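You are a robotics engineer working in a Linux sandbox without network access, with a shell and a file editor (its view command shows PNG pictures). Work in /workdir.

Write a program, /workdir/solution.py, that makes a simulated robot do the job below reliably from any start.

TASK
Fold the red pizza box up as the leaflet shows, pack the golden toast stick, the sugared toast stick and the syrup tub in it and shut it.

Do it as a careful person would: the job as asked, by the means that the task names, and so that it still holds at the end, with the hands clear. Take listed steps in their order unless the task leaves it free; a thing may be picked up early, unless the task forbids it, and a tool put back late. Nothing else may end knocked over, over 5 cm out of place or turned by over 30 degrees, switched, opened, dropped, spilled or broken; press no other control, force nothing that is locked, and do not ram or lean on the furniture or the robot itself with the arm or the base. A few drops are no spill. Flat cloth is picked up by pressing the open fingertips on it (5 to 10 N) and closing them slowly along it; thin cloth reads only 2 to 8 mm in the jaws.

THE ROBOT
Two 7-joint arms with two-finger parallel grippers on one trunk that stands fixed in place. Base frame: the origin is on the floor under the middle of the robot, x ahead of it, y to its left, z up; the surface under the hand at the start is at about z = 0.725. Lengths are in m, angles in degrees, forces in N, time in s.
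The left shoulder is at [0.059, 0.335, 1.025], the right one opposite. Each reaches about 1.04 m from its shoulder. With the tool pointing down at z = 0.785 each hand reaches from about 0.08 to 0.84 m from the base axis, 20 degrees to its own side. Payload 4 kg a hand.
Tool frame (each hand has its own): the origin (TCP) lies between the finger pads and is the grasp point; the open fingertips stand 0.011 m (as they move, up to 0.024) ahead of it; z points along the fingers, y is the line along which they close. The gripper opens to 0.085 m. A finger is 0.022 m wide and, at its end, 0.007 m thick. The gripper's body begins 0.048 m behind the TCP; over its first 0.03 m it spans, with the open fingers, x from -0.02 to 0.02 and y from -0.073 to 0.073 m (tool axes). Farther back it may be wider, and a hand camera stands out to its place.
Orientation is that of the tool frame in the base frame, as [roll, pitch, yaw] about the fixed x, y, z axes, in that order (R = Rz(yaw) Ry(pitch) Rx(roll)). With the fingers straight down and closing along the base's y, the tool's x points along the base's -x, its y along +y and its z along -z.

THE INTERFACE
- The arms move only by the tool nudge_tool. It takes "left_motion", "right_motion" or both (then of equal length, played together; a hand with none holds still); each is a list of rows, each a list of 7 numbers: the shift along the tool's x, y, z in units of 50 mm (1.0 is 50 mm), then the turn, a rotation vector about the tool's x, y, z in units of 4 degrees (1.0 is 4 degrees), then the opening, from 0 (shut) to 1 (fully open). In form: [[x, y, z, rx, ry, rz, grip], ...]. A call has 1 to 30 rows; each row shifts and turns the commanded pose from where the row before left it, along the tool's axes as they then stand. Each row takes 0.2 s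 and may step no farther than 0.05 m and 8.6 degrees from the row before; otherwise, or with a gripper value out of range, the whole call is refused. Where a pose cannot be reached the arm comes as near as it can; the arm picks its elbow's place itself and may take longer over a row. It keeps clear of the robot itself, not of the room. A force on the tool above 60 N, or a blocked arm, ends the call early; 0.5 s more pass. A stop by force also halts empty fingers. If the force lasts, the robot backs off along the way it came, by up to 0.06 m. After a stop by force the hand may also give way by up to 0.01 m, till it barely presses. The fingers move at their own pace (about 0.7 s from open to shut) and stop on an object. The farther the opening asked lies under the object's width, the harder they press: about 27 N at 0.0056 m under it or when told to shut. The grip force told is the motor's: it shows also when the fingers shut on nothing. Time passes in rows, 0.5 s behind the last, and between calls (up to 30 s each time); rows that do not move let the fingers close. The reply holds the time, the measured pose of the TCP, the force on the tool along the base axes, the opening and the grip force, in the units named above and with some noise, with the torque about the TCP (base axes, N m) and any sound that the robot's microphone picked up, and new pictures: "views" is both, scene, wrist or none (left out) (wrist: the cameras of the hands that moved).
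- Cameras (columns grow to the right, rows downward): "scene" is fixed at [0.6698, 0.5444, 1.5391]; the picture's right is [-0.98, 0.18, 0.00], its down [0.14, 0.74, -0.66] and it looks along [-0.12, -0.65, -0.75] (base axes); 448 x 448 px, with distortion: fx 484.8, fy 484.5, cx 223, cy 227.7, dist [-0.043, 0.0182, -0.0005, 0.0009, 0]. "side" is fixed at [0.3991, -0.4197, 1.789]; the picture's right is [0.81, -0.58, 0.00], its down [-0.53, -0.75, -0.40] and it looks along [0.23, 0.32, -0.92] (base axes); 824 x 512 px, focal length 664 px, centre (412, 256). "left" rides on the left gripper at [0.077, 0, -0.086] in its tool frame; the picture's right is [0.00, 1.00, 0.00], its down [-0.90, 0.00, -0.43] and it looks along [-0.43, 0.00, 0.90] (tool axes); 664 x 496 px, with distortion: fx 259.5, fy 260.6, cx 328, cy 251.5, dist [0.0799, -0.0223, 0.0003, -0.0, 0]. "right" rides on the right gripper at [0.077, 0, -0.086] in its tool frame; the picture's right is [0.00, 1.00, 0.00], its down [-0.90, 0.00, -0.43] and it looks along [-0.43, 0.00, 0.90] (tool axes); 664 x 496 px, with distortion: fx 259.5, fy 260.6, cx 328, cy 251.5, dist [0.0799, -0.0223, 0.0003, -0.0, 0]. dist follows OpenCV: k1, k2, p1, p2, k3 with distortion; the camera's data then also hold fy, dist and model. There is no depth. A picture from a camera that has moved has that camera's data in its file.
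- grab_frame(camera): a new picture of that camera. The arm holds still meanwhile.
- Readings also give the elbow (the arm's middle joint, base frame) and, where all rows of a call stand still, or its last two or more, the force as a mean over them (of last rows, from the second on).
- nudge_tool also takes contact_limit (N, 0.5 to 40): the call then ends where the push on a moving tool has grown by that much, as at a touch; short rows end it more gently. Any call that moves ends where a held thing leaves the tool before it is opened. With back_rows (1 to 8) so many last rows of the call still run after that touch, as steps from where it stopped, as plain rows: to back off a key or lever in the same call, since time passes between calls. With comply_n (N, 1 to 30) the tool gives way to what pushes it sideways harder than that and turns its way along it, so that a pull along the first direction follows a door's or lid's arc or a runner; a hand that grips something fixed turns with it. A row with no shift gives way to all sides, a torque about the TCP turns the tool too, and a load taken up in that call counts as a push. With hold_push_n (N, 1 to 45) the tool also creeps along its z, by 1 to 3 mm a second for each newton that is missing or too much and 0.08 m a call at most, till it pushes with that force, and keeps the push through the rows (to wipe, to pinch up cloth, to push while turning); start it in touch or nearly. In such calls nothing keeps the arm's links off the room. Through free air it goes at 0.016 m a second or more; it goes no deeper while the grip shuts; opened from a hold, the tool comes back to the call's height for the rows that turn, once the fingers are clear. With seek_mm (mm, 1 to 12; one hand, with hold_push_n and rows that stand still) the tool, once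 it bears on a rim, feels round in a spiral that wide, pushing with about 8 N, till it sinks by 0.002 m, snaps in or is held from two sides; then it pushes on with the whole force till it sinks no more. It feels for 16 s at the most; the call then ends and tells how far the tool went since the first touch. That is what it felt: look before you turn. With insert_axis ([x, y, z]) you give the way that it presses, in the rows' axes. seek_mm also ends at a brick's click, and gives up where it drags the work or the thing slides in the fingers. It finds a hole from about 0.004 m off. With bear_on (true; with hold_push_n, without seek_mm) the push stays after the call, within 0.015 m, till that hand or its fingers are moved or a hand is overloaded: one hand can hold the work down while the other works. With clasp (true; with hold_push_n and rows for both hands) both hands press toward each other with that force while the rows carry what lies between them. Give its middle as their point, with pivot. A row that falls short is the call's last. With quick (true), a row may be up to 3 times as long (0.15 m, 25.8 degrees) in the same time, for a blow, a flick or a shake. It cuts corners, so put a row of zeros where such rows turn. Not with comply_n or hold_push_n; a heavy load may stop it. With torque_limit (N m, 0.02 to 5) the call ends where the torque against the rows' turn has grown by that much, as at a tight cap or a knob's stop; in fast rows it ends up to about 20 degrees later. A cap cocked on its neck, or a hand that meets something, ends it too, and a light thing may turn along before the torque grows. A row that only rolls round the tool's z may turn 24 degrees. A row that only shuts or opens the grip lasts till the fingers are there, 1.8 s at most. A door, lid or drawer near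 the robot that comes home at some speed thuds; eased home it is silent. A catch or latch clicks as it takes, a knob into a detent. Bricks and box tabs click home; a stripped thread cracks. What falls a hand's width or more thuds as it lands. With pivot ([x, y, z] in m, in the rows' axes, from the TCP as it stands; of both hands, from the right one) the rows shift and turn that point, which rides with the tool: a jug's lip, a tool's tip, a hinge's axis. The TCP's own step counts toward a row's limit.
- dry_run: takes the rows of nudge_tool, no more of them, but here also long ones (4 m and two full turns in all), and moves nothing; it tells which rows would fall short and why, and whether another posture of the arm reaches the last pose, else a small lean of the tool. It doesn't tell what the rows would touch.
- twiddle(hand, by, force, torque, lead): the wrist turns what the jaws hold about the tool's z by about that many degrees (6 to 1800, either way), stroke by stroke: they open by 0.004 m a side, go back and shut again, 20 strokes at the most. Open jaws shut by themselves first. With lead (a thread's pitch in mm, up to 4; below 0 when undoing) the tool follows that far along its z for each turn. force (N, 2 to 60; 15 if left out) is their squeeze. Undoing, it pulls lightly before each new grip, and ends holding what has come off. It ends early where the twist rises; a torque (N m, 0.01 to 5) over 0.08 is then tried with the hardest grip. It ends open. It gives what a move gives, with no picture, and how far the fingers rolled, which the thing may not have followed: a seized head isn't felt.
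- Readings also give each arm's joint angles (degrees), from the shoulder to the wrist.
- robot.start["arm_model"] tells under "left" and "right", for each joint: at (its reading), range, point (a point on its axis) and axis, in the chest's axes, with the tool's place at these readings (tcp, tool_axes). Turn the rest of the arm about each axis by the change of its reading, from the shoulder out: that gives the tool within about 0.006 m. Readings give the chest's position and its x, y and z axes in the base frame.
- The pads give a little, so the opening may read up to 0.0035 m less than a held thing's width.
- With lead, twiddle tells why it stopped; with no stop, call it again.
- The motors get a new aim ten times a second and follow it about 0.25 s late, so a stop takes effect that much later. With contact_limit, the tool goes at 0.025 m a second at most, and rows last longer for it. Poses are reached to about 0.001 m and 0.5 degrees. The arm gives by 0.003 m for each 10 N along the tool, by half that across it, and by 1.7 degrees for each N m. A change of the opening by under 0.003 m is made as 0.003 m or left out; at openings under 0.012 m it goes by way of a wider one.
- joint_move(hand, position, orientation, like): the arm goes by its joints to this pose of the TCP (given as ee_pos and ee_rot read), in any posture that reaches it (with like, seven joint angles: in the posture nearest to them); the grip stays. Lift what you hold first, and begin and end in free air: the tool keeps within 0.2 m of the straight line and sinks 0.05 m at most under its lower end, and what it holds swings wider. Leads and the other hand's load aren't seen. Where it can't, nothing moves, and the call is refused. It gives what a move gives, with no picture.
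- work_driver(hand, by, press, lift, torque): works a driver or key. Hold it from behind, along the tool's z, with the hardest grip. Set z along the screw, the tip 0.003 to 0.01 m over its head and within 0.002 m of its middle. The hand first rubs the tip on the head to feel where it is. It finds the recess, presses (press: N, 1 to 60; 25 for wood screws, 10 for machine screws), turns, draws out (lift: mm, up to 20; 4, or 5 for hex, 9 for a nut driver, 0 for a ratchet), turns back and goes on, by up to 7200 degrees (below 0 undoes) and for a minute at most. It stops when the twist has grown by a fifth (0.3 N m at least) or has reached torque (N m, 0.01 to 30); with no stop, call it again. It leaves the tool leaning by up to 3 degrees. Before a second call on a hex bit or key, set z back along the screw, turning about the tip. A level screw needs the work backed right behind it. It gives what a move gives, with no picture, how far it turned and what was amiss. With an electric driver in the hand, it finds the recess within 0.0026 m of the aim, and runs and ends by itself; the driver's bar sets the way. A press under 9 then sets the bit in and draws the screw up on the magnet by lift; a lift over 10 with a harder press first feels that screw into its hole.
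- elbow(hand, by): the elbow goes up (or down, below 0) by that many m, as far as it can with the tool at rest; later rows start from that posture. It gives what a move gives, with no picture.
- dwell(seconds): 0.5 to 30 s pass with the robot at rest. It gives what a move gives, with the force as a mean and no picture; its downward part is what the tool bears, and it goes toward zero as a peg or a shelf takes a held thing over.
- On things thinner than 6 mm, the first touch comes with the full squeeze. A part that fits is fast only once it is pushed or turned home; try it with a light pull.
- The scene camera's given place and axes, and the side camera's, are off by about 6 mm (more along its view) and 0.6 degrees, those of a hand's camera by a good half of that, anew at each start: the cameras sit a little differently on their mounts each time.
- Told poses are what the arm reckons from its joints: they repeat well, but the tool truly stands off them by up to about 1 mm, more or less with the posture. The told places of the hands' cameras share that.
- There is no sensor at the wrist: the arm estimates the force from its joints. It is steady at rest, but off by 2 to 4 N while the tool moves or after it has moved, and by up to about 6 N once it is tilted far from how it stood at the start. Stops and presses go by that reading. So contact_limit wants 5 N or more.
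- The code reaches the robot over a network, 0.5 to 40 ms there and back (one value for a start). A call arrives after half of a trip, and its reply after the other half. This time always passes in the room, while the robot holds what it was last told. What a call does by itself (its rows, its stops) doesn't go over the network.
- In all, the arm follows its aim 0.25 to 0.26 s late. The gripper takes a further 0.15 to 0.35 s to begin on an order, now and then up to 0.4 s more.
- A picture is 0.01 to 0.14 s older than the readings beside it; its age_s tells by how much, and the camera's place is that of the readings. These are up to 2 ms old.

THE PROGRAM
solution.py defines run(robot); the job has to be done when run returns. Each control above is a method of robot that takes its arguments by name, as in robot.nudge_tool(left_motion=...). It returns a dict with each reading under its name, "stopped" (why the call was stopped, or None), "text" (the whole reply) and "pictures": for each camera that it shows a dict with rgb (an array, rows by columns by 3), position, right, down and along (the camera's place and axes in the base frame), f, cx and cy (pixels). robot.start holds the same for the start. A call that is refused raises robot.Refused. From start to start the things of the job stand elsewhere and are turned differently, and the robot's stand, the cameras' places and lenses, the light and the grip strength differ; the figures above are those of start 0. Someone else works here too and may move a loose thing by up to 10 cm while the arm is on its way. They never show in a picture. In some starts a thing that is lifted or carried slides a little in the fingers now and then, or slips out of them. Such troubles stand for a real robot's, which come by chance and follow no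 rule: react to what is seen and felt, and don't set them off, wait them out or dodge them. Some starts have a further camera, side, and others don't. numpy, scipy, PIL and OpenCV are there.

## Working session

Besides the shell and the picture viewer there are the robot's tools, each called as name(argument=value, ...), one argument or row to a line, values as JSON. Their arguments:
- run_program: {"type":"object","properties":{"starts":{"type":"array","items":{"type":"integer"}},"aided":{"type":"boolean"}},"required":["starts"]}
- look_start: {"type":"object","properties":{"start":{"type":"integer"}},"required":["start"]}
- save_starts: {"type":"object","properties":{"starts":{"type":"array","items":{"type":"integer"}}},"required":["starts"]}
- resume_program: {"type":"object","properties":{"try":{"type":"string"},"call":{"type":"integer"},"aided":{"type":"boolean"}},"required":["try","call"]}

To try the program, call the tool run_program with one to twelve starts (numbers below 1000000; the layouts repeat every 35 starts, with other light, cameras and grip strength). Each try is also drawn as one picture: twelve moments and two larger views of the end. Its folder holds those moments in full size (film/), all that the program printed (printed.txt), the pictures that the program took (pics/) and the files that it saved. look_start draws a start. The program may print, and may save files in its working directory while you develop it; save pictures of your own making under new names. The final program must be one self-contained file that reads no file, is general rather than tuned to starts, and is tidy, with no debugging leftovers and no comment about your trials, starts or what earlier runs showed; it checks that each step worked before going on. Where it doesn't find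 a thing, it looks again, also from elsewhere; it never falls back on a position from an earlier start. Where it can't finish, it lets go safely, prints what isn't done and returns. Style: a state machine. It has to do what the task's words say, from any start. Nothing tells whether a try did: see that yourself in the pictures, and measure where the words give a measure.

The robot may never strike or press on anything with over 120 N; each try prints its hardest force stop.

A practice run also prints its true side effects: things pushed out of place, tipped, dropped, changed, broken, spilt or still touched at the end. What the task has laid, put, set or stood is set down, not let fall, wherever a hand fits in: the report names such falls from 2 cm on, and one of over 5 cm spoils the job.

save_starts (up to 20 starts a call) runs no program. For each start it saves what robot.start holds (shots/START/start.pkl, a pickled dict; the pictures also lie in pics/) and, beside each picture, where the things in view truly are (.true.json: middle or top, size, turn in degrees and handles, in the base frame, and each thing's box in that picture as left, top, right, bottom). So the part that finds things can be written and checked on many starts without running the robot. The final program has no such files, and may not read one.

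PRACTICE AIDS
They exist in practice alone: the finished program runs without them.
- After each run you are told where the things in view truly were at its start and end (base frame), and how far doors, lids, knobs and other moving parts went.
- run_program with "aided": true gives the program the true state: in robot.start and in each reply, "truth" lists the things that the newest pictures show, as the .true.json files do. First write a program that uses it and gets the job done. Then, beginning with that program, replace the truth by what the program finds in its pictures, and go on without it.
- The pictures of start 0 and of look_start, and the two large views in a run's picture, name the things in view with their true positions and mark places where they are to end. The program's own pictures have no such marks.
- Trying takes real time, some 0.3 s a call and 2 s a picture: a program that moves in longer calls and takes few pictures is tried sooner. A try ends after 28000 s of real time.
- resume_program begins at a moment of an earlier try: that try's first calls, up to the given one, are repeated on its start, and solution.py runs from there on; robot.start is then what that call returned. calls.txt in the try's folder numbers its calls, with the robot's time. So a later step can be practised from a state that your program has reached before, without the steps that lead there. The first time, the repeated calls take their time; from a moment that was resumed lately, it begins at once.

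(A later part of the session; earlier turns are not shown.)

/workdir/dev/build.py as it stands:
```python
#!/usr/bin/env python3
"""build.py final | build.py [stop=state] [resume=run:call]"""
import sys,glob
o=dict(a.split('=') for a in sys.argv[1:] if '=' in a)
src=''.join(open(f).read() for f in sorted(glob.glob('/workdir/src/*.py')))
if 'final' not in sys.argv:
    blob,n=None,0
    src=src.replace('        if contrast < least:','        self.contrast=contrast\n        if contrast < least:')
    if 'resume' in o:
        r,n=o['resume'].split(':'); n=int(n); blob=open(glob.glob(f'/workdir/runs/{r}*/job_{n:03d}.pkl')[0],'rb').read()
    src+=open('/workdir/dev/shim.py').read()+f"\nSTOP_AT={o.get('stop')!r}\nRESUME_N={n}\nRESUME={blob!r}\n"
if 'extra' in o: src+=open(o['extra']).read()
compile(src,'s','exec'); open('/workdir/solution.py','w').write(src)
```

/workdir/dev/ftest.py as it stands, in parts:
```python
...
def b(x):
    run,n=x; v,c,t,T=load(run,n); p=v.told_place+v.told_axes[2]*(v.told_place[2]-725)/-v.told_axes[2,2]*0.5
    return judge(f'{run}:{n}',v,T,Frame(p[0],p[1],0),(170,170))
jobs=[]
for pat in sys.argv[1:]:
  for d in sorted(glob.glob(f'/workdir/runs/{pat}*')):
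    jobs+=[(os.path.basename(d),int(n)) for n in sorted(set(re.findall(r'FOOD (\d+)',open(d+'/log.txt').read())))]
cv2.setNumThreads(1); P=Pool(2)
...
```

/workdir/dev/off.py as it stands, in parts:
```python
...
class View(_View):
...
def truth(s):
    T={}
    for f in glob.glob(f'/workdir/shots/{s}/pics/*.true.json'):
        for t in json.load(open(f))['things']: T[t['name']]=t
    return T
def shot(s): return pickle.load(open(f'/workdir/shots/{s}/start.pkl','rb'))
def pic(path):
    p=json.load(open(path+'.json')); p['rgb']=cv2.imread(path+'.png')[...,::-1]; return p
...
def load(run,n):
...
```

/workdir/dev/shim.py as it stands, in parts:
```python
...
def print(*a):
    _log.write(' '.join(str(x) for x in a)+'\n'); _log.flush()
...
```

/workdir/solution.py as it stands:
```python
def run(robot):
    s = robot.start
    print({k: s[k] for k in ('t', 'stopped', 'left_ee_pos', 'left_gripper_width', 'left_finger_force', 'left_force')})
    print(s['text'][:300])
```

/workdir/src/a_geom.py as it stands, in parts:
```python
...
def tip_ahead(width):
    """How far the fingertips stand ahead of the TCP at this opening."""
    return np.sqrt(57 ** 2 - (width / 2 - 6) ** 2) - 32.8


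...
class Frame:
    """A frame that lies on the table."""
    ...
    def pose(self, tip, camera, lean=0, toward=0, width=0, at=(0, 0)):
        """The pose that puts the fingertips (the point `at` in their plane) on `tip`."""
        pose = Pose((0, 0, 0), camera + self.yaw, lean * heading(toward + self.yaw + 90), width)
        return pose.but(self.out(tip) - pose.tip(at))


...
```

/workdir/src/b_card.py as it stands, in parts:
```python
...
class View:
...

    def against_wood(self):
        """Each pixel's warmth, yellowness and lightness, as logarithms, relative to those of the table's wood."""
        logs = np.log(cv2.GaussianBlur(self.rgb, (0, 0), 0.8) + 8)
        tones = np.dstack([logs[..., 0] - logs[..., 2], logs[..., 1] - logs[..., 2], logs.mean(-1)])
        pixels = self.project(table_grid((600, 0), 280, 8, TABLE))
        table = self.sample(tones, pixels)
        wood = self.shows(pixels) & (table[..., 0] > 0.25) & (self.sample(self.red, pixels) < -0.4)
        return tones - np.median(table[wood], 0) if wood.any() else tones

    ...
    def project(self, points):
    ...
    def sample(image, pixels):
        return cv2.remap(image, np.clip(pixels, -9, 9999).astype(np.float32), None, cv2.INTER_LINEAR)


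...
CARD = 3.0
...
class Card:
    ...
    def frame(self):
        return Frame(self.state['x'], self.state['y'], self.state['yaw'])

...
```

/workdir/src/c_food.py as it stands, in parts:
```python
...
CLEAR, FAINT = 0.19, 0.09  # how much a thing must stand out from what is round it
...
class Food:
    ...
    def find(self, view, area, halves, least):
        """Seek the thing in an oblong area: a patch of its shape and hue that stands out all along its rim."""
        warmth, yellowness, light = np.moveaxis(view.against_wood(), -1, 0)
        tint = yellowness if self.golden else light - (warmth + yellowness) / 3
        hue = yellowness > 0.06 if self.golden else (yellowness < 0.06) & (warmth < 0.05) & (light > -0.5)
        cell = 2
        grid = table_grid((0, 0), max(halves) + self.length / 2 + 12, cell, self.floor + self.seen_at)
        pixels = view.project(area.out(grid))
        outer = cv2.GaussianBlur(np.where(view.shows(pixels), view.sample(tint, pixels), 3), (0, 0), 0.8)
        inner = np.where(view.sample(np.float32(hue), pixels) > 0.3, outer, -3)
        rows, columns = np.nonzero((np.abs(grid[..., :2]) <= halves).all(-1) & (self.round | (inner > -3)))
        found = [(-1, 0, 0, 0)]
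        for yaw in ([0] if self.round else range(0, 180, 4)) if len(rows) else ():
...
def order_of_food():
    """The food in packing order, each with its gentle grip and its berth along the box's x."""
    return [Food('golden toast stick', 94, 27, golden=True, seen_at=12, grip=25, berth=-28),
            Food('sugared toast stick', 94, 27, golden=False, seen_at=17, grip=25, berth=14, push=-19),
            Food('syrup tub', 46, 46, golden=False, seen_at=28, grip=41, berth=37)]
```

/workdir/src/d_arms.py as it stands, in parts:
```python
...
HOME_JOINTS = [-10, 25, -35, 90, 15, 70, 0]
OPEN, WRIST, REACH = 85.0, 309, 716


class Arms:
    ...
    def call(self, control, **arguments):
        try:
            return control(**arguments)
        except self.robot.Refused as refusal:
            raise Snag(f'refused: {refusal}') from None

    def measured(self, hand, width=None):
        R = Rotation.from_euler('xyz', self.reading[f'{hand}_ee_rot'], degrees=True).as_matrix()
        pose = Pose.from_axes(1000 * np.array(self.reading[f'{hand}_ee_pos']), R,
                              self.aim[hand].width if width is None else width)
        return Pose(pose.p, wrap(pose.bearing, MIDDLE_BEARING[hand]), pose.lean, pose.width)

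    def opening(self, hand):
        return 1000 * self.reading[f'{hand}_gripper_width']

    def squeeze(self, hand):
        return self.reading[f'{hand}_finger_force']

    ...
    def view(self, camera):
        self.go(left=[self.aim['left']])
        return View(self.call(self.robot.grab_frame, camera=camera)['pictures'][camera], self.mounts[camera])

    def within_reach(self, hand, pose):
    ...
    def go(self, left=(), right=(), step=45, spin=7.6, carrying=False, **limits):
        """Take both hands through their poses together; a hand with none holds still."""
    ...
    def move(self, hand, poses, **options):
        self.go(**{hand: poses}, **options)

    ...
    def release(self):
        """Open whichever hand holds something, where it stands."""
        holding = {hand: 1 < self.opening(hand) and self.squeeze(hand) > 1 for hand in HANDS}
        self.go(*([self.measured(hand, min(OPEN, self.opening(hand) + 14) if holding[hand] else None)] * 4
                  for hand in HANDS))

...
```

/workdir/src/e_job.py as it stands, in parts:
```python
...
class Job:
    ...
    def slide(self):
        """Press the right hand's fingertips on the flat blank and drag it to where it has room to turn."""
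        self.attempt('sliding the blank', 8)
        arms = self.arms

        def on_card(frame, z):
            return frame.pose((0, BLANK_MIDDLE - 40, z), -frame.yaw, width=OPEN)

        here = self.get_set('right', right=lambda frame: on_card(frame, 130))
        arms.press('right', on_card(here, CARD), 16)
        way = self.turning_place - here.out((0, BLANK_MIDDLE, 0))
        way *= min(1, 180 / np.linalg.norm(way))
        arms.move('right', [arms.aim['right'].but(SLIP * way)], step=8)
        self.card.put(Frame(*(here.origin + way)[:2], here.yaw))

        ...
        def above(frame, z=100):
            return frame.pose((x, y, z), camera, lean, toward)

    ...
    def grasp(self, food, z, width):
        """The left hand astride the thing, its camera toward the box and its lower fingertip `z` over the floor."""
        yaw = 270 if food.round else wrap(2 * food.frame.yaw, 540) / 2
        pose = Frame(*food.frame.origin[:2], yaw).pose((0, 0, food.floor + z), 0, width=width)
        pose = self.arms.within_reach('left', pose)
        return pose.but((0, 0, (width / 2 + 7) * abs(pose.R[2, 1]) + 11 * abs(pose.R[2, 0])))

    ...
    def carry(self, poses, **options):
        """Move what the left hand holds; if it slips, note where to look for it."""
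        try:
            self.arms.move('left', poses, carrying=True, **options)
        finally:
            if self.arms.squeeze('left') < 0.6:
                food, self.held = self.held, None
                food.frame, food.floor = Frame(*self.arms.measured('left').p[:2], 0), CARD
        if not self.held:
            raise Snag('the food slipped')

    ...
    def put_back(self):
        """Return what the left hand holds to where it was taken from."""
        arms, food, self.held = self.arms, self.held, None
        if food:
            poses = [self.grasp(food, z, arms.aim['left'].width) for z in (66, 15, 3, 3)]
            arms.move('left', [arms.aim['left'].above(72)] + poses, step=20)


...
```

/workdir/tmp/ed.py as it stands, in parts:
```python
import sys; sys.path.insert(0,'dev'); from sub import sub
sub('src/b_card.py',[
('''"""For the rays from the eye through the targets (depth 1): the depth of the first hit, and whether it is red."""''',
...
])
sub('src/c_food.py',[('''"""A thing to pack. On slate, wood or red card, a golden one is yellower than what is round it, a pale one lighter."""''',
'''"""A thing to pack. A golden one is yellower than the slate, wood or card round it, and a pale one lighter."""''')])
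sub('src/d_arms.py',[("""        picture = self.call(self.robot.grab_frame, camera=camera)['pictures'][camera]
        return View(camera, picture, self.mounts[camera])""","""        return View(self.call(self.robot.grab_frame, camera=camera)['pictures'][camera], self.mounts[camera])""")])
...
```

View /workdir/tmp/a.jpg

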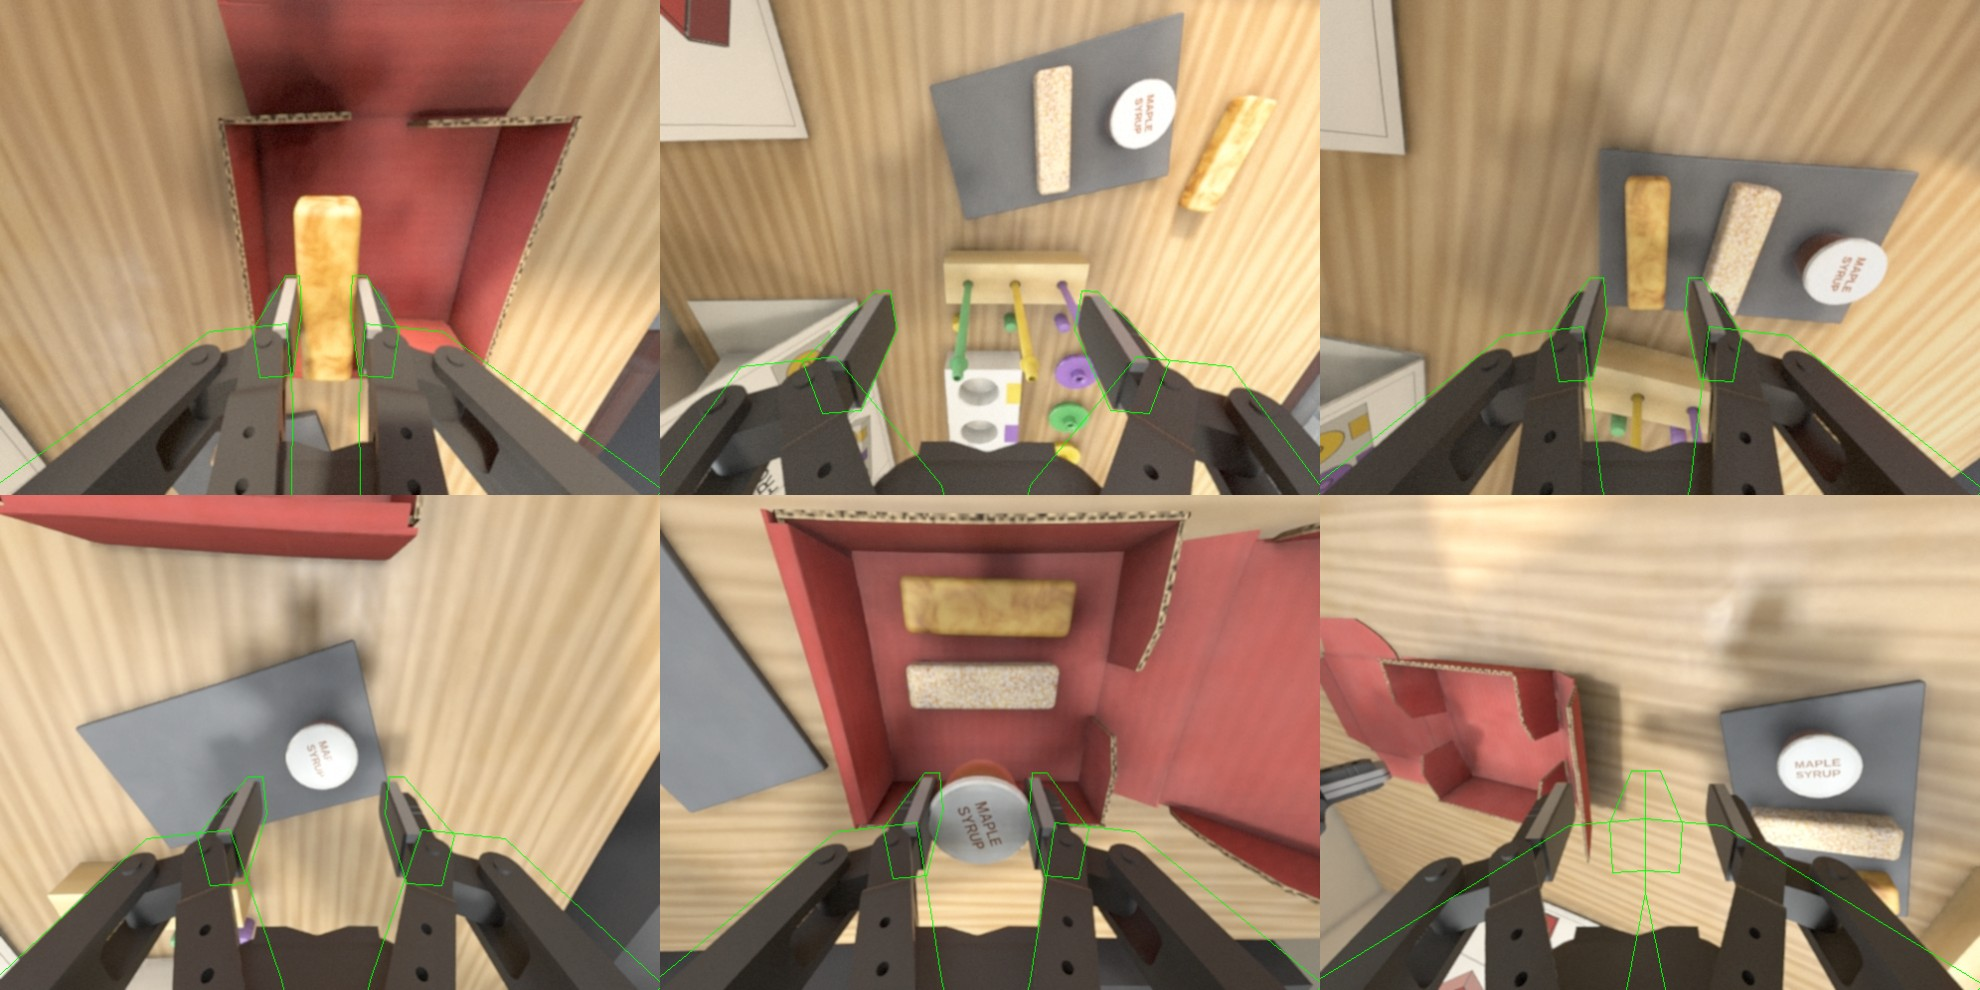

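```bash
cd /workdir && cp -r src src_v1 && python3 - <<'E'
import sys; sys.path.insert(0,'dev'); from sub import sub
sub('src/b_card.py',[('''    def against_wood(self):
''','''    def mask_fingers(self, pose):
        """Count what the camera's own hand covers as dull, however it is lit."""
        y, z = pose.width / 2, tip_ahead(pose.width)
        outline = np.array([(-11, y, z), (-11, y + 8, z), (-9, y + 14, z - 40), (-9, y + 28, z - 42),
                            (18, 62, -62), (18, 10, -62), (-11, y, z - 40)])
        for side in (-1, 1):
            cv2.fillPoly(self.dull, [np.int32(self.project(pose.p + outline * (1, side, 1) @ pose.R.T))], 1)

    def against_wood(self):
''')])
sub('src/d_arms.py',[('''        return View(self.call(self.robot.grab_frame, camera=camera)['pictures'][camera], self.mounts[camera])
''','''        view = View(self.call(self.robot.grab_frame, camera=camera)['pictures'][camera], self.mounts[camera])
        if camera in HANDS:
            view.mask_fingers(self.measured(camera, self.opening(camera)))
        return view
'''),('''        """Open whichever hand holds something, where it stands."""
        holding = {hand: 1 < self.opening(hand) and self.squeeze(hand) > 1 for hand in HANDS}
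''','''        """Let the fingers come to rest, and open whichever hand then holds something, where it stands."""
        self.go(*([self.measured(hand)] * 5 for hand in HANDS))
        holding = {hand: 1 < self.opening(hand) and self.squeeze(hand) > LOOSE for hand in HANDS}
'''),('''OPEN, WRIST, REACH = 85.0, 309, 716
''','''OPEN, WRIST, REACH = 85.0, 309, 716
LOOSE = 0.6  # newtons of squeeze under which the fingers hold nothing
''')])
sub('src/e_job.py',[('''        try:
            self.arms.move('left', poses, carrying=True, **options)
        finally:
            if self.arms.squeeze('left') < 0.6:
                food, self.held = self.held, None
                food.frame, food.floor = Frame(*self.arms.measured('left').p[:2], 0), CARD
''','''        arms = self.arms
        try:
            arms.move('left', poses, carrying=True, **options)
        finally:
            if arms.squeeze('left') < LOOSE:
                arms.move('left', [arms.aim['left']] * 5)  # the fingers may yet catch it
            if arms.squeeze('left') < LOOSE:
                food, self.held = self.held, None
                food.frame, food.floor = Frame(*arms.measured('left').p[:2], 0), CARD
'''),('''            arms.move('left', [arms.aim['left'].above(72)] + poses, step=20)
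''','''            opened = self.grasp(food, 3, food.width + 14)
            arms.move('left', [arms.aim['left'].above(72)] + poses + [opened] * 4, step=20)
''')])
E
cat > tmp/t5.py <<'E'
exec(open('/workdir/dev/off.py').read())
def stats(tag,v,T):
    w,y,l=np.moveaxis(v.against_wood(),-1,0); o=tag
    for f in order_of_food():
        t=T.get(f.name)
        if not t: continue
        c=np.array(t['centre'])*1000; F=Frame(c[0],c[1],t['yaw'])
        p=v.project(F.out(f.rim*(0.8,0.3,1)*(0.5 if f.round else 1)+(0,0,c[2]-725+10)))[None]
        o+=' | %s rgb %s w%.2f y%.2f l%.2f'%(f.name[:3],np.median(v.sample(v.rgb,p)[0],0).astype(int),*[np.median(v.sample(k,p)) for k in (w,y,l)])
    print(o)
for s in (237,291,218,211,234,239,251,252,280,277,289,269,264,258,246,228,267,222,220,231,261): stats(str(s),View('l',shot(s)['pictures']['left']),truth(s))
T={'golden toast stick':dict(centre=[.489,.229,.735],yaw=80),'sugared toast stick':dict(centre=[.644,.208,.743],yaw=98),'syrup tub':dict(centre=[.58,.194,.747],yaw=0)}
for n in (413,421,425): stats(str(n),View('left',pic(f'runs/068_start108/pics/{n}_left')),T)
E
python3 tmp/t5.py
```

```text
237 | gol rgb [254 254 176] w-0.16 y0.03 l0.36 | sug rgb [254 254 254] w-0.51 y-0.32 l0.48 | syr rgb [254 254 236] w-0.43 y-0.25 l0.44
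291 | gol rgb [254 207 108] w0.26 y0.29 l0.04 | sug rgb [254 254 222] w-0.38 y-0.20 l0.36 | syr rgb [253 251 240] w-0.45 y-0.29 l0.35
218 | gol rgb [254 231 119] w0.21 y0.31 l0.12 | sug rgb [254 254 233] w-0.41 y-0.23 l0.36 | syr rgb [251 245 226] w-0.40 y-0.24 l0.34
211 | gol rgb [217 160  76] w0.37 y0.30 l0.15 | sug rgb [224 190 149] w-0.22 y-0.14 l0.41 | syr rgb [246 239 227] w-0.53 y-0.32 l0.64
234 | gol rgb [254 219 123] w0.12 y0.19 l0.13 | sug rgb [254 249 202] w-0.36 y-0.16 l0.33 | syr rgb [249 234 216] w-0.43 y-0.27 l0.32
239 | gol rgb [252 187  87] w0.37 y0.37 l-0.01 | sug rgb [250 220 173] w-0.24 y-0.12 l0.26 | syr rgb [238 224 205] w-0.44 y-0.27 l0.26
251 | gol rgb [254 204 107] w0.30 y0.30 l0.07 | sug rgb [251 242 203] w-0.31 y-0.14 l0.33 | syr rgb [250 238 220] w-0.40 y-0.24 l0.31
252 | gol rgb [254 204 110] w0.27 y0.27 l0.08 | sug rgb [253 253 222] w-0.41 y-0.20 l0.37 | syr rgb [254 252 243] w-0.47 y-0.28 l0.38
280 | gol rgb [253 212 108] w0.20 y0.28 l0.28 | sug rgb [254 253 210] w-0.43 y-0.19 l0.55 | syr rgb [252 237 213] w-0.45 y-0.26 l0.52
277 | gol rgb [241 190 108] w0.15 y0.20 l0.07 | sug rgb [216 212 187] w-0.48 y-0.26 l0.24 | syr rgb [253 252 245] w-0.58 y-0.35 l0.46
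289 | gol rgb [63 50 40] w-0.18 y-0.13 l-1.01 | sug rgb [252 236 191] w-0.29 y-0.12 l0.36 | syr rgb [253 233 210] w-0.38 y-0.23 l0.37
269 | gol rgb [237 209 122] w0.21 y0.21 l0.16 | sug rgb [239 241 211] w-0.29 y-0.16 l0.38 | syr rgb [222 217 207] w-0.34 y-0.24 l0.32
264 | gol rgb [228 186 115] w0.02 y0.05 l-0.03 | sug rgb [252 252 210] w-0.40 y-0.22 l0.27 | syr rgb [254 254 249] w-0.51 y-0.31 l0.37
258 | gol rgb [254 220 121] w0.21 y0.27 l0.11 | sug rgb [254 254 219] w-0.33 y-0.15 l0.33 | syr rgb [250 244 238] w-0.42 y-0.26 l0.33
246 | gol rgb [254 187  95] w0.22 y0.26 l0.10 | sug rgb [254 232 187] w-0.40 y-0.17 l0.38 | syr rgb [254 236 216] w-0.53 y-0.28 l0.41
228 | gol rgb [147 122  63] w0.39 y0.31 l0.14 | sug rgb [160 151 125] w-0.17 y-0.10 l0.46 | syr rgb [148 148 144] w-0.36 y-0.24 l0.48
267 | gol rgb [176 126  65] w0.34 y0.27 l0.15 | sug rgb [179 147 115] w-0.19 y-0.12 l0.37 | syr rgb [195 182 176] w-0.50 y-0.30 l0.60
222 | gol rgb [183 127  57] w0.38 y0.32 l-0.04 | sug rgb [214 168 122] w-0.16 y-0.09 l0.33 | syr rgb [217 180 154] w-0.36 y-0.24 l0.44
220 | gol rgb [232 176  99] w0.35 y0.27 l0.16 | sug rgb [222 193 159] w-0.16 y-0.10 l0.32 | syr rgb [246 239 229] w-0.37 y-0.23 l0.51
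231 | gol rgb [221 168  87] w0.31 y0.26 l0.17 | sug rgb [229 203 160] w-0.22 y-0.13 l0.43 | syr rgb [227 216 204] w-0.46 y-0.31 l0.51
261 | gol rgb [197 153  76] w0.38 y0.31 l-0.02 | sug rgb [216 206 173] w-0.28 y-0.15 l0.36 | syr rgb [203 191 181] w-0.39 y-0.27 l0.33
413 | gol rgb [254 236 148] w-0.10 y0.06 l0.36 | sug rgb [253 226 179] w-0.28 y-0.17 l0.40 | syr rgb [245 231 220] w-0.51 y-0.34 l0.47
421 | gol rgb [234 220 148] w-0.13 y0.02 l0.43 | sug rgb [232 207 167] w-0.25 y-0.14 l0.44 | syr rgb [229 209 195] w-0.41 y-0.29 l0.48
425 | gol rgb [245 228 146] w-0.10 y0.05 l0.36 | sug rgb [233 204 159] w-0.22 y-0.14 l0.34 | syr rgb [234 215 200] w-0.42 y-0.30 l0.42
```

```bash
cd /workdir && cat > dev/suntest.py <<'E'
exec(open('/workdir/dev/off.py').read())
import re
from multiprocessing import Pool
def b(x):
    run,n,name,halves=x; v,c,t,T=load(run,n); out=[]
    if name not in T: return out
    c=np.array(T[name]['centre'])*1000; px=v.project(c); rgb=v.rgb.copy()
    yy,xx=np.mgrid[:rgb.shape[0],:rgb.shape[1]]; rng=np.random.default_rng(n)
    for gain in (1,1.35,1.7,0.6):
        a=rng.uniform(0,6.28); u=(xx-px[0])*np.cos(a)+(yy-px[1])*np.sin(a)-rng.uniform(-60,60)
        m=np.clip((110-np.abs(u))/25,0,1)[...,None]
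        p=dict(rgb=np.minimum(rgb*(1+m*(np.array([1,.98,.93]) **(gain>1)*gain-1)),254),position=v.told_place/1000,right=v.told_axes[0],down=v.told_axes[1],along=v.told_axes[2],f=v.focal[0],fy=v.focal[1],cx=v.centre[0],cy=v.centre[1],dist=v.dist)
        w=View('l',p,v.mount); f=[f for f in order_of_food() if f.name==name][0]
        if c[2]-725<(15 if not f.round else 19): f.floor=CARD
        close=halves[0]<20
        ok=f.find(w,Frame(c[0]+3,c[1]-2,0),(14,14) if close else (80,80),FAINT if close else CLEAR)
        e=np.hypot(*(f.frame.origin[:2]-c[:2])) if ok else 999
        out.append((gain,name,'hit' if e<8 else 'OFF' if e<15 else 'FALSE' if ok else 'MISS',f'{run}:{n}',round(float(f.contrast),2),round(e,1)))
    return out
jobs=[]
for pat in sys.argv[1:]:
  for d in sorted(glob.glob(f'/workdir/runs/{pat}*')):
    for n,name,h in re.findall(r'FOOD (\d+) ([a-z ]+) [\[(] ?(\d+)[^T\n]*True',open(d+'/log.txt').read()): jobs.append((os.path.basename(d),int(n),name,(int(h),)))
cv2.setNumThreads(1); R=sum(Pool(2).map(b,jobs),[])
for g in (1,1.35,1.7,0.6):
    for n in sorted({r[1] for r in R}):
        S=[r for r in R if r[:2]==(g,n)]; h=np.array([r[4:] for r in S if r[2]=='hit'])
        print(g,n,dict(Counter(r[2] for r in S)),np.percentile(h[:,0],[0,10,50]),np.percentile(h[:,1],[50,90,100]),[r[3:] for r in S if r[2]!='hit'][:3])
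E
time python3 dev/suntest.py 061 062 065 066
python3 - <<'E'
import sys; sys.path.insert(0,'dev'); from sub import sub
sub('src/c_food.py',[('''        tint = yellowness if self.golden else light - (warmth + yellowness) / 3
''','''        bleached = (light > 0.1) & (yellowness > -0.08)  # full sun clips the red, and then the green
        yellowness = yellowness + bleached * np.maximum(yellowness - warmth, 0)
        tint = yellowness if self.golden else light - (warmth + yellowness) / 3
''')])
E
python3 dev/suntest.py 061 062 065 066
```

```text
1 golden toast stick {'hit': 75} [0.31 0.36 0.52] [1.5 2.4 3.2] []
1 sugared toast stick {'hit': 90} [0.22 0.44 0.57] [1.  1.7 3.4] []
1 syrup tub {'hit': 79} [0.62 0.74 0.96] [1.  1.6 2.2] []
1.35 golden toast stick {'hit': 74, 'MISS': 1} [0.22 0.36 0.52] [1.6 2.4 3.2] [('065_start36:315', 0.04, 999)]
1.35 sugared toast stick {'hit': 89, 'MISS': 1} [0.22 0.42 0.56] [1.  1.7 3.3] [('061_start18:341', -1.0, 999)]
1.35 syrup tub {'hit': 79} [0.45 0.55 0.88] [1.  1.7 2.3] []
1.7 golden toast stick {'hit': 65, 'MISS': 10} [0.19 0.35 0.48] [1.7  2.46 3.2 ] [('061_start13:306', -1.0, 999), ('061_start18:306', -1.0, 999), ('062_start29:306', 0.01, 999)]
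1.7 sugared toast stick {'hit': 87, 'MISS': 3} [0.15 0.31 0.52] [1.  1.7 3.4] [('061_start18:341', -0.99, 999), ('065_start36:364', 0.18, 999), ('066_start44:325', 0.17, 999)]
1.7 syrup tub {'hit': 79} [0.24 0.36 0.69] [1.  1.7 2.8] []
0.6 golden toast stick {'hit': 75} [0.3  0.35 0.5 ] [1.5  2.36 3.2 ] []
0.6 sugared toast stick {'hit': 83, 'MISS': 7} [0.29 0.37 0.51] [1.   1.68 2.9 ] [('061_start13:328', -1.0, 999), ('061_start13:341', -1.0, 999), ('061_start18:328', -1.0, 999)]
0.6 syrup tub {'hit': 79} [0.6  0.67 0.88] [1.  1.6 2.2] []
1 golden toast stick {'hit': 75} [0.31 0.36 0.53] [1.5 2.4 3.2] []
1 sugared toast stick {'hit': 90} [0.22 0.44 0.57] [1.   1.71 3.4 ] []
1 syrup tub {'hit': 79} [0.62 0.74 0.96] [1.  1.6 2.2] []
1.35 golden toast stick {'hit': 75} [0.32 0.38 0.56] [1.5 2.4 2.8] []
1.35 sugared toast stick {'hit': 89, 'MISS': 1} [0.13 0.37 0.54] [1.  1.7 3.2] [('061_start18:341', -1.0, 999)]
1.35 syrup tub {'hit': 79} [0.45 0.55 0.88] [1.  1.7 2.3] []
1.7 golden toast stick {'hit': 70, 'MISS': 5} [0.25 0.4  0.55] [1.6 2.5 3.2] [('061_start18:306', -1.0, 999), ('062_start32:304', -1.0, 999), ('065_start36:315', 0.03, 999)]
1.7 sugared toast stick {'hit': 83, 'MISS': 7} [0.15 0.29 0.51] [1.1 1.7 3.3] [('061_start18:341', -1.0, 999), ('065_start36:364', 0.18, 999), ('065_start38:338', -0.01, 999)]
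1.7 syrup tub {'hit': 79} [0.24 0.36 0.69] [1.  1.7 2.8] []
0.6 golden toast stick {'hit': 75} [0.3  0.34 0.5 ] [1.5  2.36 3.2 ] []
0.6 sugared toast stick {'hit': 83, 'MISS': 7} [0.29 0.37 0.51] [1.   1.68 2.9 ] [('061_start13:328', -1.0, 999), ('061_start13:341', -1.0, 999), ('061_start18:328', -1.0, 999)]
0.6 syrup tub {'hit': 79} [0.6  0.67 0.88] [1.  1.6 2.2] []
real	0m19.061s
user	0m34.551s
sys	0m1.829s
```

```bash
cd /workdir && cat > tmp/t6.py <<'E'
exec(open('/workdir/dev/off.py').read())
import re
from multiprocessing import Pool
def b(x):
    run,n,name=x; v,c,t,T=load(run,n)
    if name not in T: return None
    t=T[name]; c=np.array(t['centre'])*1000; F=Frame(c[0],c[1],t['yaw']); f=[f for f in order_of_food() if f.name==name][0]
    p=v.project(F.out(f.rim-6*f.normals+(0,0,c[2]-725-10+f.seen_at)))[None]
    tones=v.against_wood(); s=v.sample(tones,p)[0]
    return name,c[2]-725<(15 if not f.round else 19),np.median(s,0),np.median(v.sample(v.red_share,p)),f'{run}:{n}'
jobs=[]
for d in sorted(glob.glob(f'/workdir/runs/0[56]*')):
    if not os.path.exists(d+'/log.txt'): continue
    for n,name in re.findall(r'FOOD (\d+) ([a-z ]+) [^T\n]*True',open(d+'/log.txt').read()): jobs.append((os.path.basename(d),int(n),name))
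def safe(x):
    try: return b(x)
    except Exception as e: return None
cv2.setNumThreads(1); R=[r for r in Pool(2).map(safe,jobs) if r]
for k in sorted({r[:2] for r in R}):
    S=np.array([[*r[2],r[3]] for r in R if r[:2]==k]); print(k,len(S))
    for i,nm in enumerate(('warm','yell','light','redshare')): print('   ',nm,np.percentile(S[:,i],[0,5,50,95,100]))
E
python3 tmp/t6.py
```

```text
('golden toast stick', np.False_) 104
    warm [-0.06  0.    0.37  0.5   0.53]
    yell [0.   0.12 0.3  0.39 0.44]
    light [-0.63 -0.35  0.    0.2   0.3 ]
    redshare [-0.15 -0.13 -0.06 -0.    0.  ]
('golden toast stick', np.True_) 36
    warm [0.33 0.35 0.44 0.53 0.61]
    yell [0.2  0.29 0.33 0.43 0.48]
    light [-0.63 -0.5  -0.19  0.05  0.13]
    redshare [-0.09 -0.08 -0.04 -0.01  0.01]
('sugared toast stick', np.False_) 91
    warm [-0.45 -0.42 -0.2  -0.13 -0.05]
    yell [-0.26 -0.21 -0.12 -0.08 -0.05]
    light [-0.25  0.08  0.32  0.47  0.63]
    redshare [-0.08 -0.06 -0.02 -0.    0.01]
('sugared toast stick', np.True_) 39
    warm [-0.41 -0.38 -0.18 -0.07  0.37]
    yell [-0.23 -0.2  -0.12 -0.05 -0.02]
    light [-0.99 -0.22  0.15  0.35  0.55]
    redshare [-0.07 -0.04 -0.01  0.01  0.08]
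('syrup tub', np.False_) 74
    warm [-0.59 -0.57 -0.49 -0.42 -0.28]
    yell [-0.38 -0.35 -0.3  -0.26 -0.2 ]
    light [-0.88  0.23  0.5   0.69  0.73]
    redshare [-0.04 -0.02 -0.    0.01  0.02]
('syrup tub', np.True_) 39
    warm [-0.59 -0.57 -0.51 -0.34  0.38]
    yell [-0.38 -0.35 -0.31 -0.25  0.  ]
    light [-0.83  0.05  0.45  0.68  0.71]
    redshare [-0.03 -0.01 -0.    0.02  0.27]
```

```bash
cd /workdir && python3 dev/ftest.py starts 061 062 065 066 2>&1 | grep -v "right'" > tmp/f_old.txt; python3 - <<'E'
import sys; sys.path.insert(0,'dev'); from sub import sub
sub('src/c_food.py',[('''(yellowness < 0.06) & (warmth < 0.05) & (light > -0.5)''','''(yellowness < 0.1) & (warmth < 0.2) & (light > -0.8)''')])
E
python3 dev/ftest.py starts 061 062 065 066 2>&1 | grep -v "right'" > tmp/f_new.txt; head -30 tmp/f_old.txt; echo; head -40 tmp/f_new.txt; python3 dev/suntest.py 061 062 065 066
```

```text
golden toast stick 223 contrast [0.2  0.27 0.36] err [ 4.4   8.28 12.2 ] yaw 2.9 | none 45 [0.18 0.19 0.19]
sugared toast stick 243 contrast [0.2  0.49 0.56] err [ 4.5   8.58 12.9 ] yaw 2.8 | none 19 [0.09 0.14 0.14]
syrup tub 238 contrast [0.28 0.62 0.79] err [ 4.3   9.16 13.6 ] yaw 0.0 | none 21 [0.09 0.12 0.18]
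('FALSE', 'sugared toast stick', 's5left', 0.32, 193.4, 0, 8.0)
golden toast stick 125 contrast [0.31 0.39 0.52] err [1.6  2.36 3.4 ] yaw 1.1 | none 120 [0.1 0.1 0.1]
sugared toast stick 167 contrast [0.21 0.4  0.57] err [1.1 2.  6. ] yaw 1.4 | none 78 [0.13 0.14 0.19]
syrup tub 200 contrast [0.26 0.68 0.85] err [1.05 2.   3.7 ] yaw 0.0 | none 43 [0.13 0.14 0.15]
('FALSE', 'syrup tub', '062_start29:322', 0.3, 76.7, 0, 8.0)
('FALSE', 'syrup tub', '066_start46:324', 0.29, 75.2, 0, 8.0)

golden toast stick 223 contrast [0.2  0.27 0.36] err [ 4.4   8.28 12.2 ] yaw 2.9 | none 45 [0.18 0.19 0.19]
sugared toast stick 244 contrast [0.2  0.49 0.56] err [ 4.5   8.57 12.9 ] yaw 2.9 | none 16 [0.1  0.14 0.14]
syrup tub 238 contrast [0.34 0.62 0.79] err [ 4.3   9.16 13.6 ] yaw 0.0 | none 21 [0.13 0.16 0.18]
('FALSE', 'sugared toast stick', 's5left', 0.38, 195.9, 0, 8.0)
('FALSE', 'sugared toast stick', 's216left', 0.19, 47.1, 0, 8.0)
('FALSE', 'sugared toast stick', 's285left', 0.37, 178.9, 0, 0.0)
golden toast stick 125 contrast [0.31 0.39 0.52] err [1.6  2.36 3.4 ] yaw 1.1 | none 120 [0.1 0.1 0.1]
sugared toast stick 167 contrast [0.21 0.4  0.57] err [1.1 2.  6. ] yaw 2.0 | none 76 [0.16 0.16 0.19]
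syrup tub 200 contrast [0.26 0.68 0.85] err [1.05 2.   3.7 ] yaw 0.0 | none 43 [0.14 0.15 0.15]
('FALSE', 'syrup tub', '062_start29:322', 0.3, 76.7, 0, 8.0)
('FALSE', 'sugared toast stick', '062_start33:393', 0.26, 442.4, 0, 0.0)
('FALSE', 'sugared toast stick', '065_start33:352', 0.31, 442.9, 0, 0.0)
('FALSE', 'syrup tub', '066_start46:324', 0.29, 75.2, 0, 8.0)
1 golden toast stick {'hit': 75} [0.31 0.36 0.53] [1.5 2.4 3.2] []
1 sugared toast stick {'hit': 90} [0.22 0.44 0.57] [1.   1.71 3.4 ] []
1 syrup tub {'hit': 79} [0.62 0.74 0.96] [1.  1.6 2.2] []
1.35 golden toast stick {'hit': 75} [0.32 0.38 0.56] [1.5 2.4 2.8] []
1.35 sugared toast stick {'hit': 90} [0.27 0.39 0.55] [1.  1.7 3.3] []
1.35 syrup tub {'hit': 79} [0.45 0.55 0.88] [1.  1.7 2.3] []
1.7 golden toast stick {'hit': 70, 'MISS': 5} [0.25 0.4  0.55] [1.6 2.5 3.2] [('061_start18:306', -1.0, 999), ('062_start32:304', -1.0, 999), ('065_start36:315', 0.03, 999)]
1.7 sugared toast stick {'hit': 87, 'MISS': 3} [0.15 0.3  0.51] [1.1 1.7 3.3] [('065_start36:364', 0.18, 999), ('065_start38:338', 0.01, 999), ('066_start44:325', 0.17, 999)]
1.7 syrup tub {'hit': 79} [0.24 0.36 0.69] [1.  1.7 2.8] []
0.6 golden toast stick {'hit': 75} [0.3  0.34 0.5 ] [1.5  2.36 3.2 ] []
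0.6 sugared toast stick {'hit': 90} [0.17 0.37 0.52] [1.  1.7 3.4] []
0.6 syrup tub {'hit': 79} [0.6  0.67 0.88] [1.  1.6 2.2] []
```

```bash
cd /workdir && sed -i 's/(yellowness < 0.1) & (warmth < 0.2) & (light > -0.8)/(yellowness < 0.06) \& (warmth < 0.13) \& (light > -0.8)/' src/c_food.py && python3 dev/ftest.py starts 061 062 065 066 2>&1 | grep -v "right'"; python3 dev/suntest.py 061 062 065 066 | cut -c1-100; python3 - <<'E'
exec(open('/workdir/dev/off.py').read())
for n in (413,421,425,429):
    v=View('left',pic(f'runs/068_start108/pics/{n}_left')); f=order_of_food()[0]
    print(n,f.find(v,Frame(639,207,13),(220,180),FAINT),f.contrast,f.frame and (f.frame.origin,f.frame.yaw))
E
```

```text
golden toast stick 223 contrast [0.2  0.27 0.36] err [ 4.4   8.28 12.2 ] yaw 2.9 | none 45 [0.18 0.19 0.19]
sugared toast stick 243 contrast [0.2  0.49 0.56] err [ 4.5   8.58 12.9 ] yaw 2.8 | none 18 [0.14 0.14 0.15]
syrup tub 238 contrast [0.34 0.62 0.79] err [ 4.3   9.16 13.6 ] yaw 0.0 | none 21 [0.13 0.16 0.18]
('FALSE', 'sugared toast stick', 's5left', 0.38, 195.9, 0, 8.0)
('FALSE', 'sugared toast stick', 's216left', 0.19, 47.1, 0, 8.0)
golden toast stick 125 contrast [0.31 0.39 0.52] err [1.6  2.36 3.4 ] yaw 1.1 | none 120 [0.1 0.1 0.1]
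sugared toast stick 167 contrast [0.21 0.4  0.57] err [1.1 2.  6. ] yaw 2.0 | none 76 [0.15 0.16 0.19]
syrup tub 200 contrast [0.26 0.68 0.85] err [1.05 2.   3.7 ] yaw 0.0 | none 43 [0.13 0.14 0.15]
('FALSE', 'syrup tub', '062_start29:322', 0.3, 76.7, 0, 8.0)
('FALSE', 'sugared toast stick', '062_start33:393', 0.26, 442.4, 0, 0.0)
('FALSE', 'sugared toast stick', '065_start33:352', 0.31, 442.9, 0, 0.0)
('FALSE', 'syrup tub', '066_start46:324', 0.29, 75.2, 0, 8.0)
1 golden toast stick {'hit': 75} [0.31 0.36 0.53] [1.5 2.4 3.2] []
1 sugared toast stick {'hit': 90} [0.22 0.44 0.57] [1.   1.71 3.4 ] []
1 syrup tub {'hit': 79} [0.62 0.74 0.96] [1.  1.6 2.2] []
1.35 golden toast stick {'hit': 75} [0.32 0.38 0.56] [1.5 2.4 2.8] []
1.35 sugared toast stick {'hit': 90} [0.2  0.37 0.55] [1.  1.7 3.2] []
1.35 syrup tub {'hit': 79} [0.45 0.55 0.88] [1.  1.7 2.3] []
1.7 golden toast stick {'hit': 70, 'MISS': 5} [0.25 0.4  0.55] [1.6 2.5 3.2] [('061_start18:306', -1
1.7 sugared toast stick {'hit': 86, 'MISS': 4} [0.13 0.29 0.52] [1.1 1.7 3.3] [('065_start36:364', 0
1.7 syrup tub {'hit': 79} [0.24 0.36 0.69] [1.  1.7 2.8] []
0.6 golden toast stick {'hit': 75} [0.3  0.34 0.5 ] [1.5  2.36 3.2 ] []
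0.6 sugared toast stick {'hit': 90} [0.17 0.37 0.52] [1.  1.7 3.4] []
0.6 syrup tub {'hit': 79} [0.6  0.67 0.88] [1.  1.6 2.2] []
413 True 0.12764668 (array([490.22, 230.13, 725.  ]), np.float64(73.81860069075799))
421 False 0.070437215 None
425 False 0.06760235 None
429 True 0.11789163 (array([490.37, 230.26, 725.  ]), np.float64(73.64706283674218))
```

```bash
cd /workdir && python3 dev/build.py
```

```text
(no output)
```

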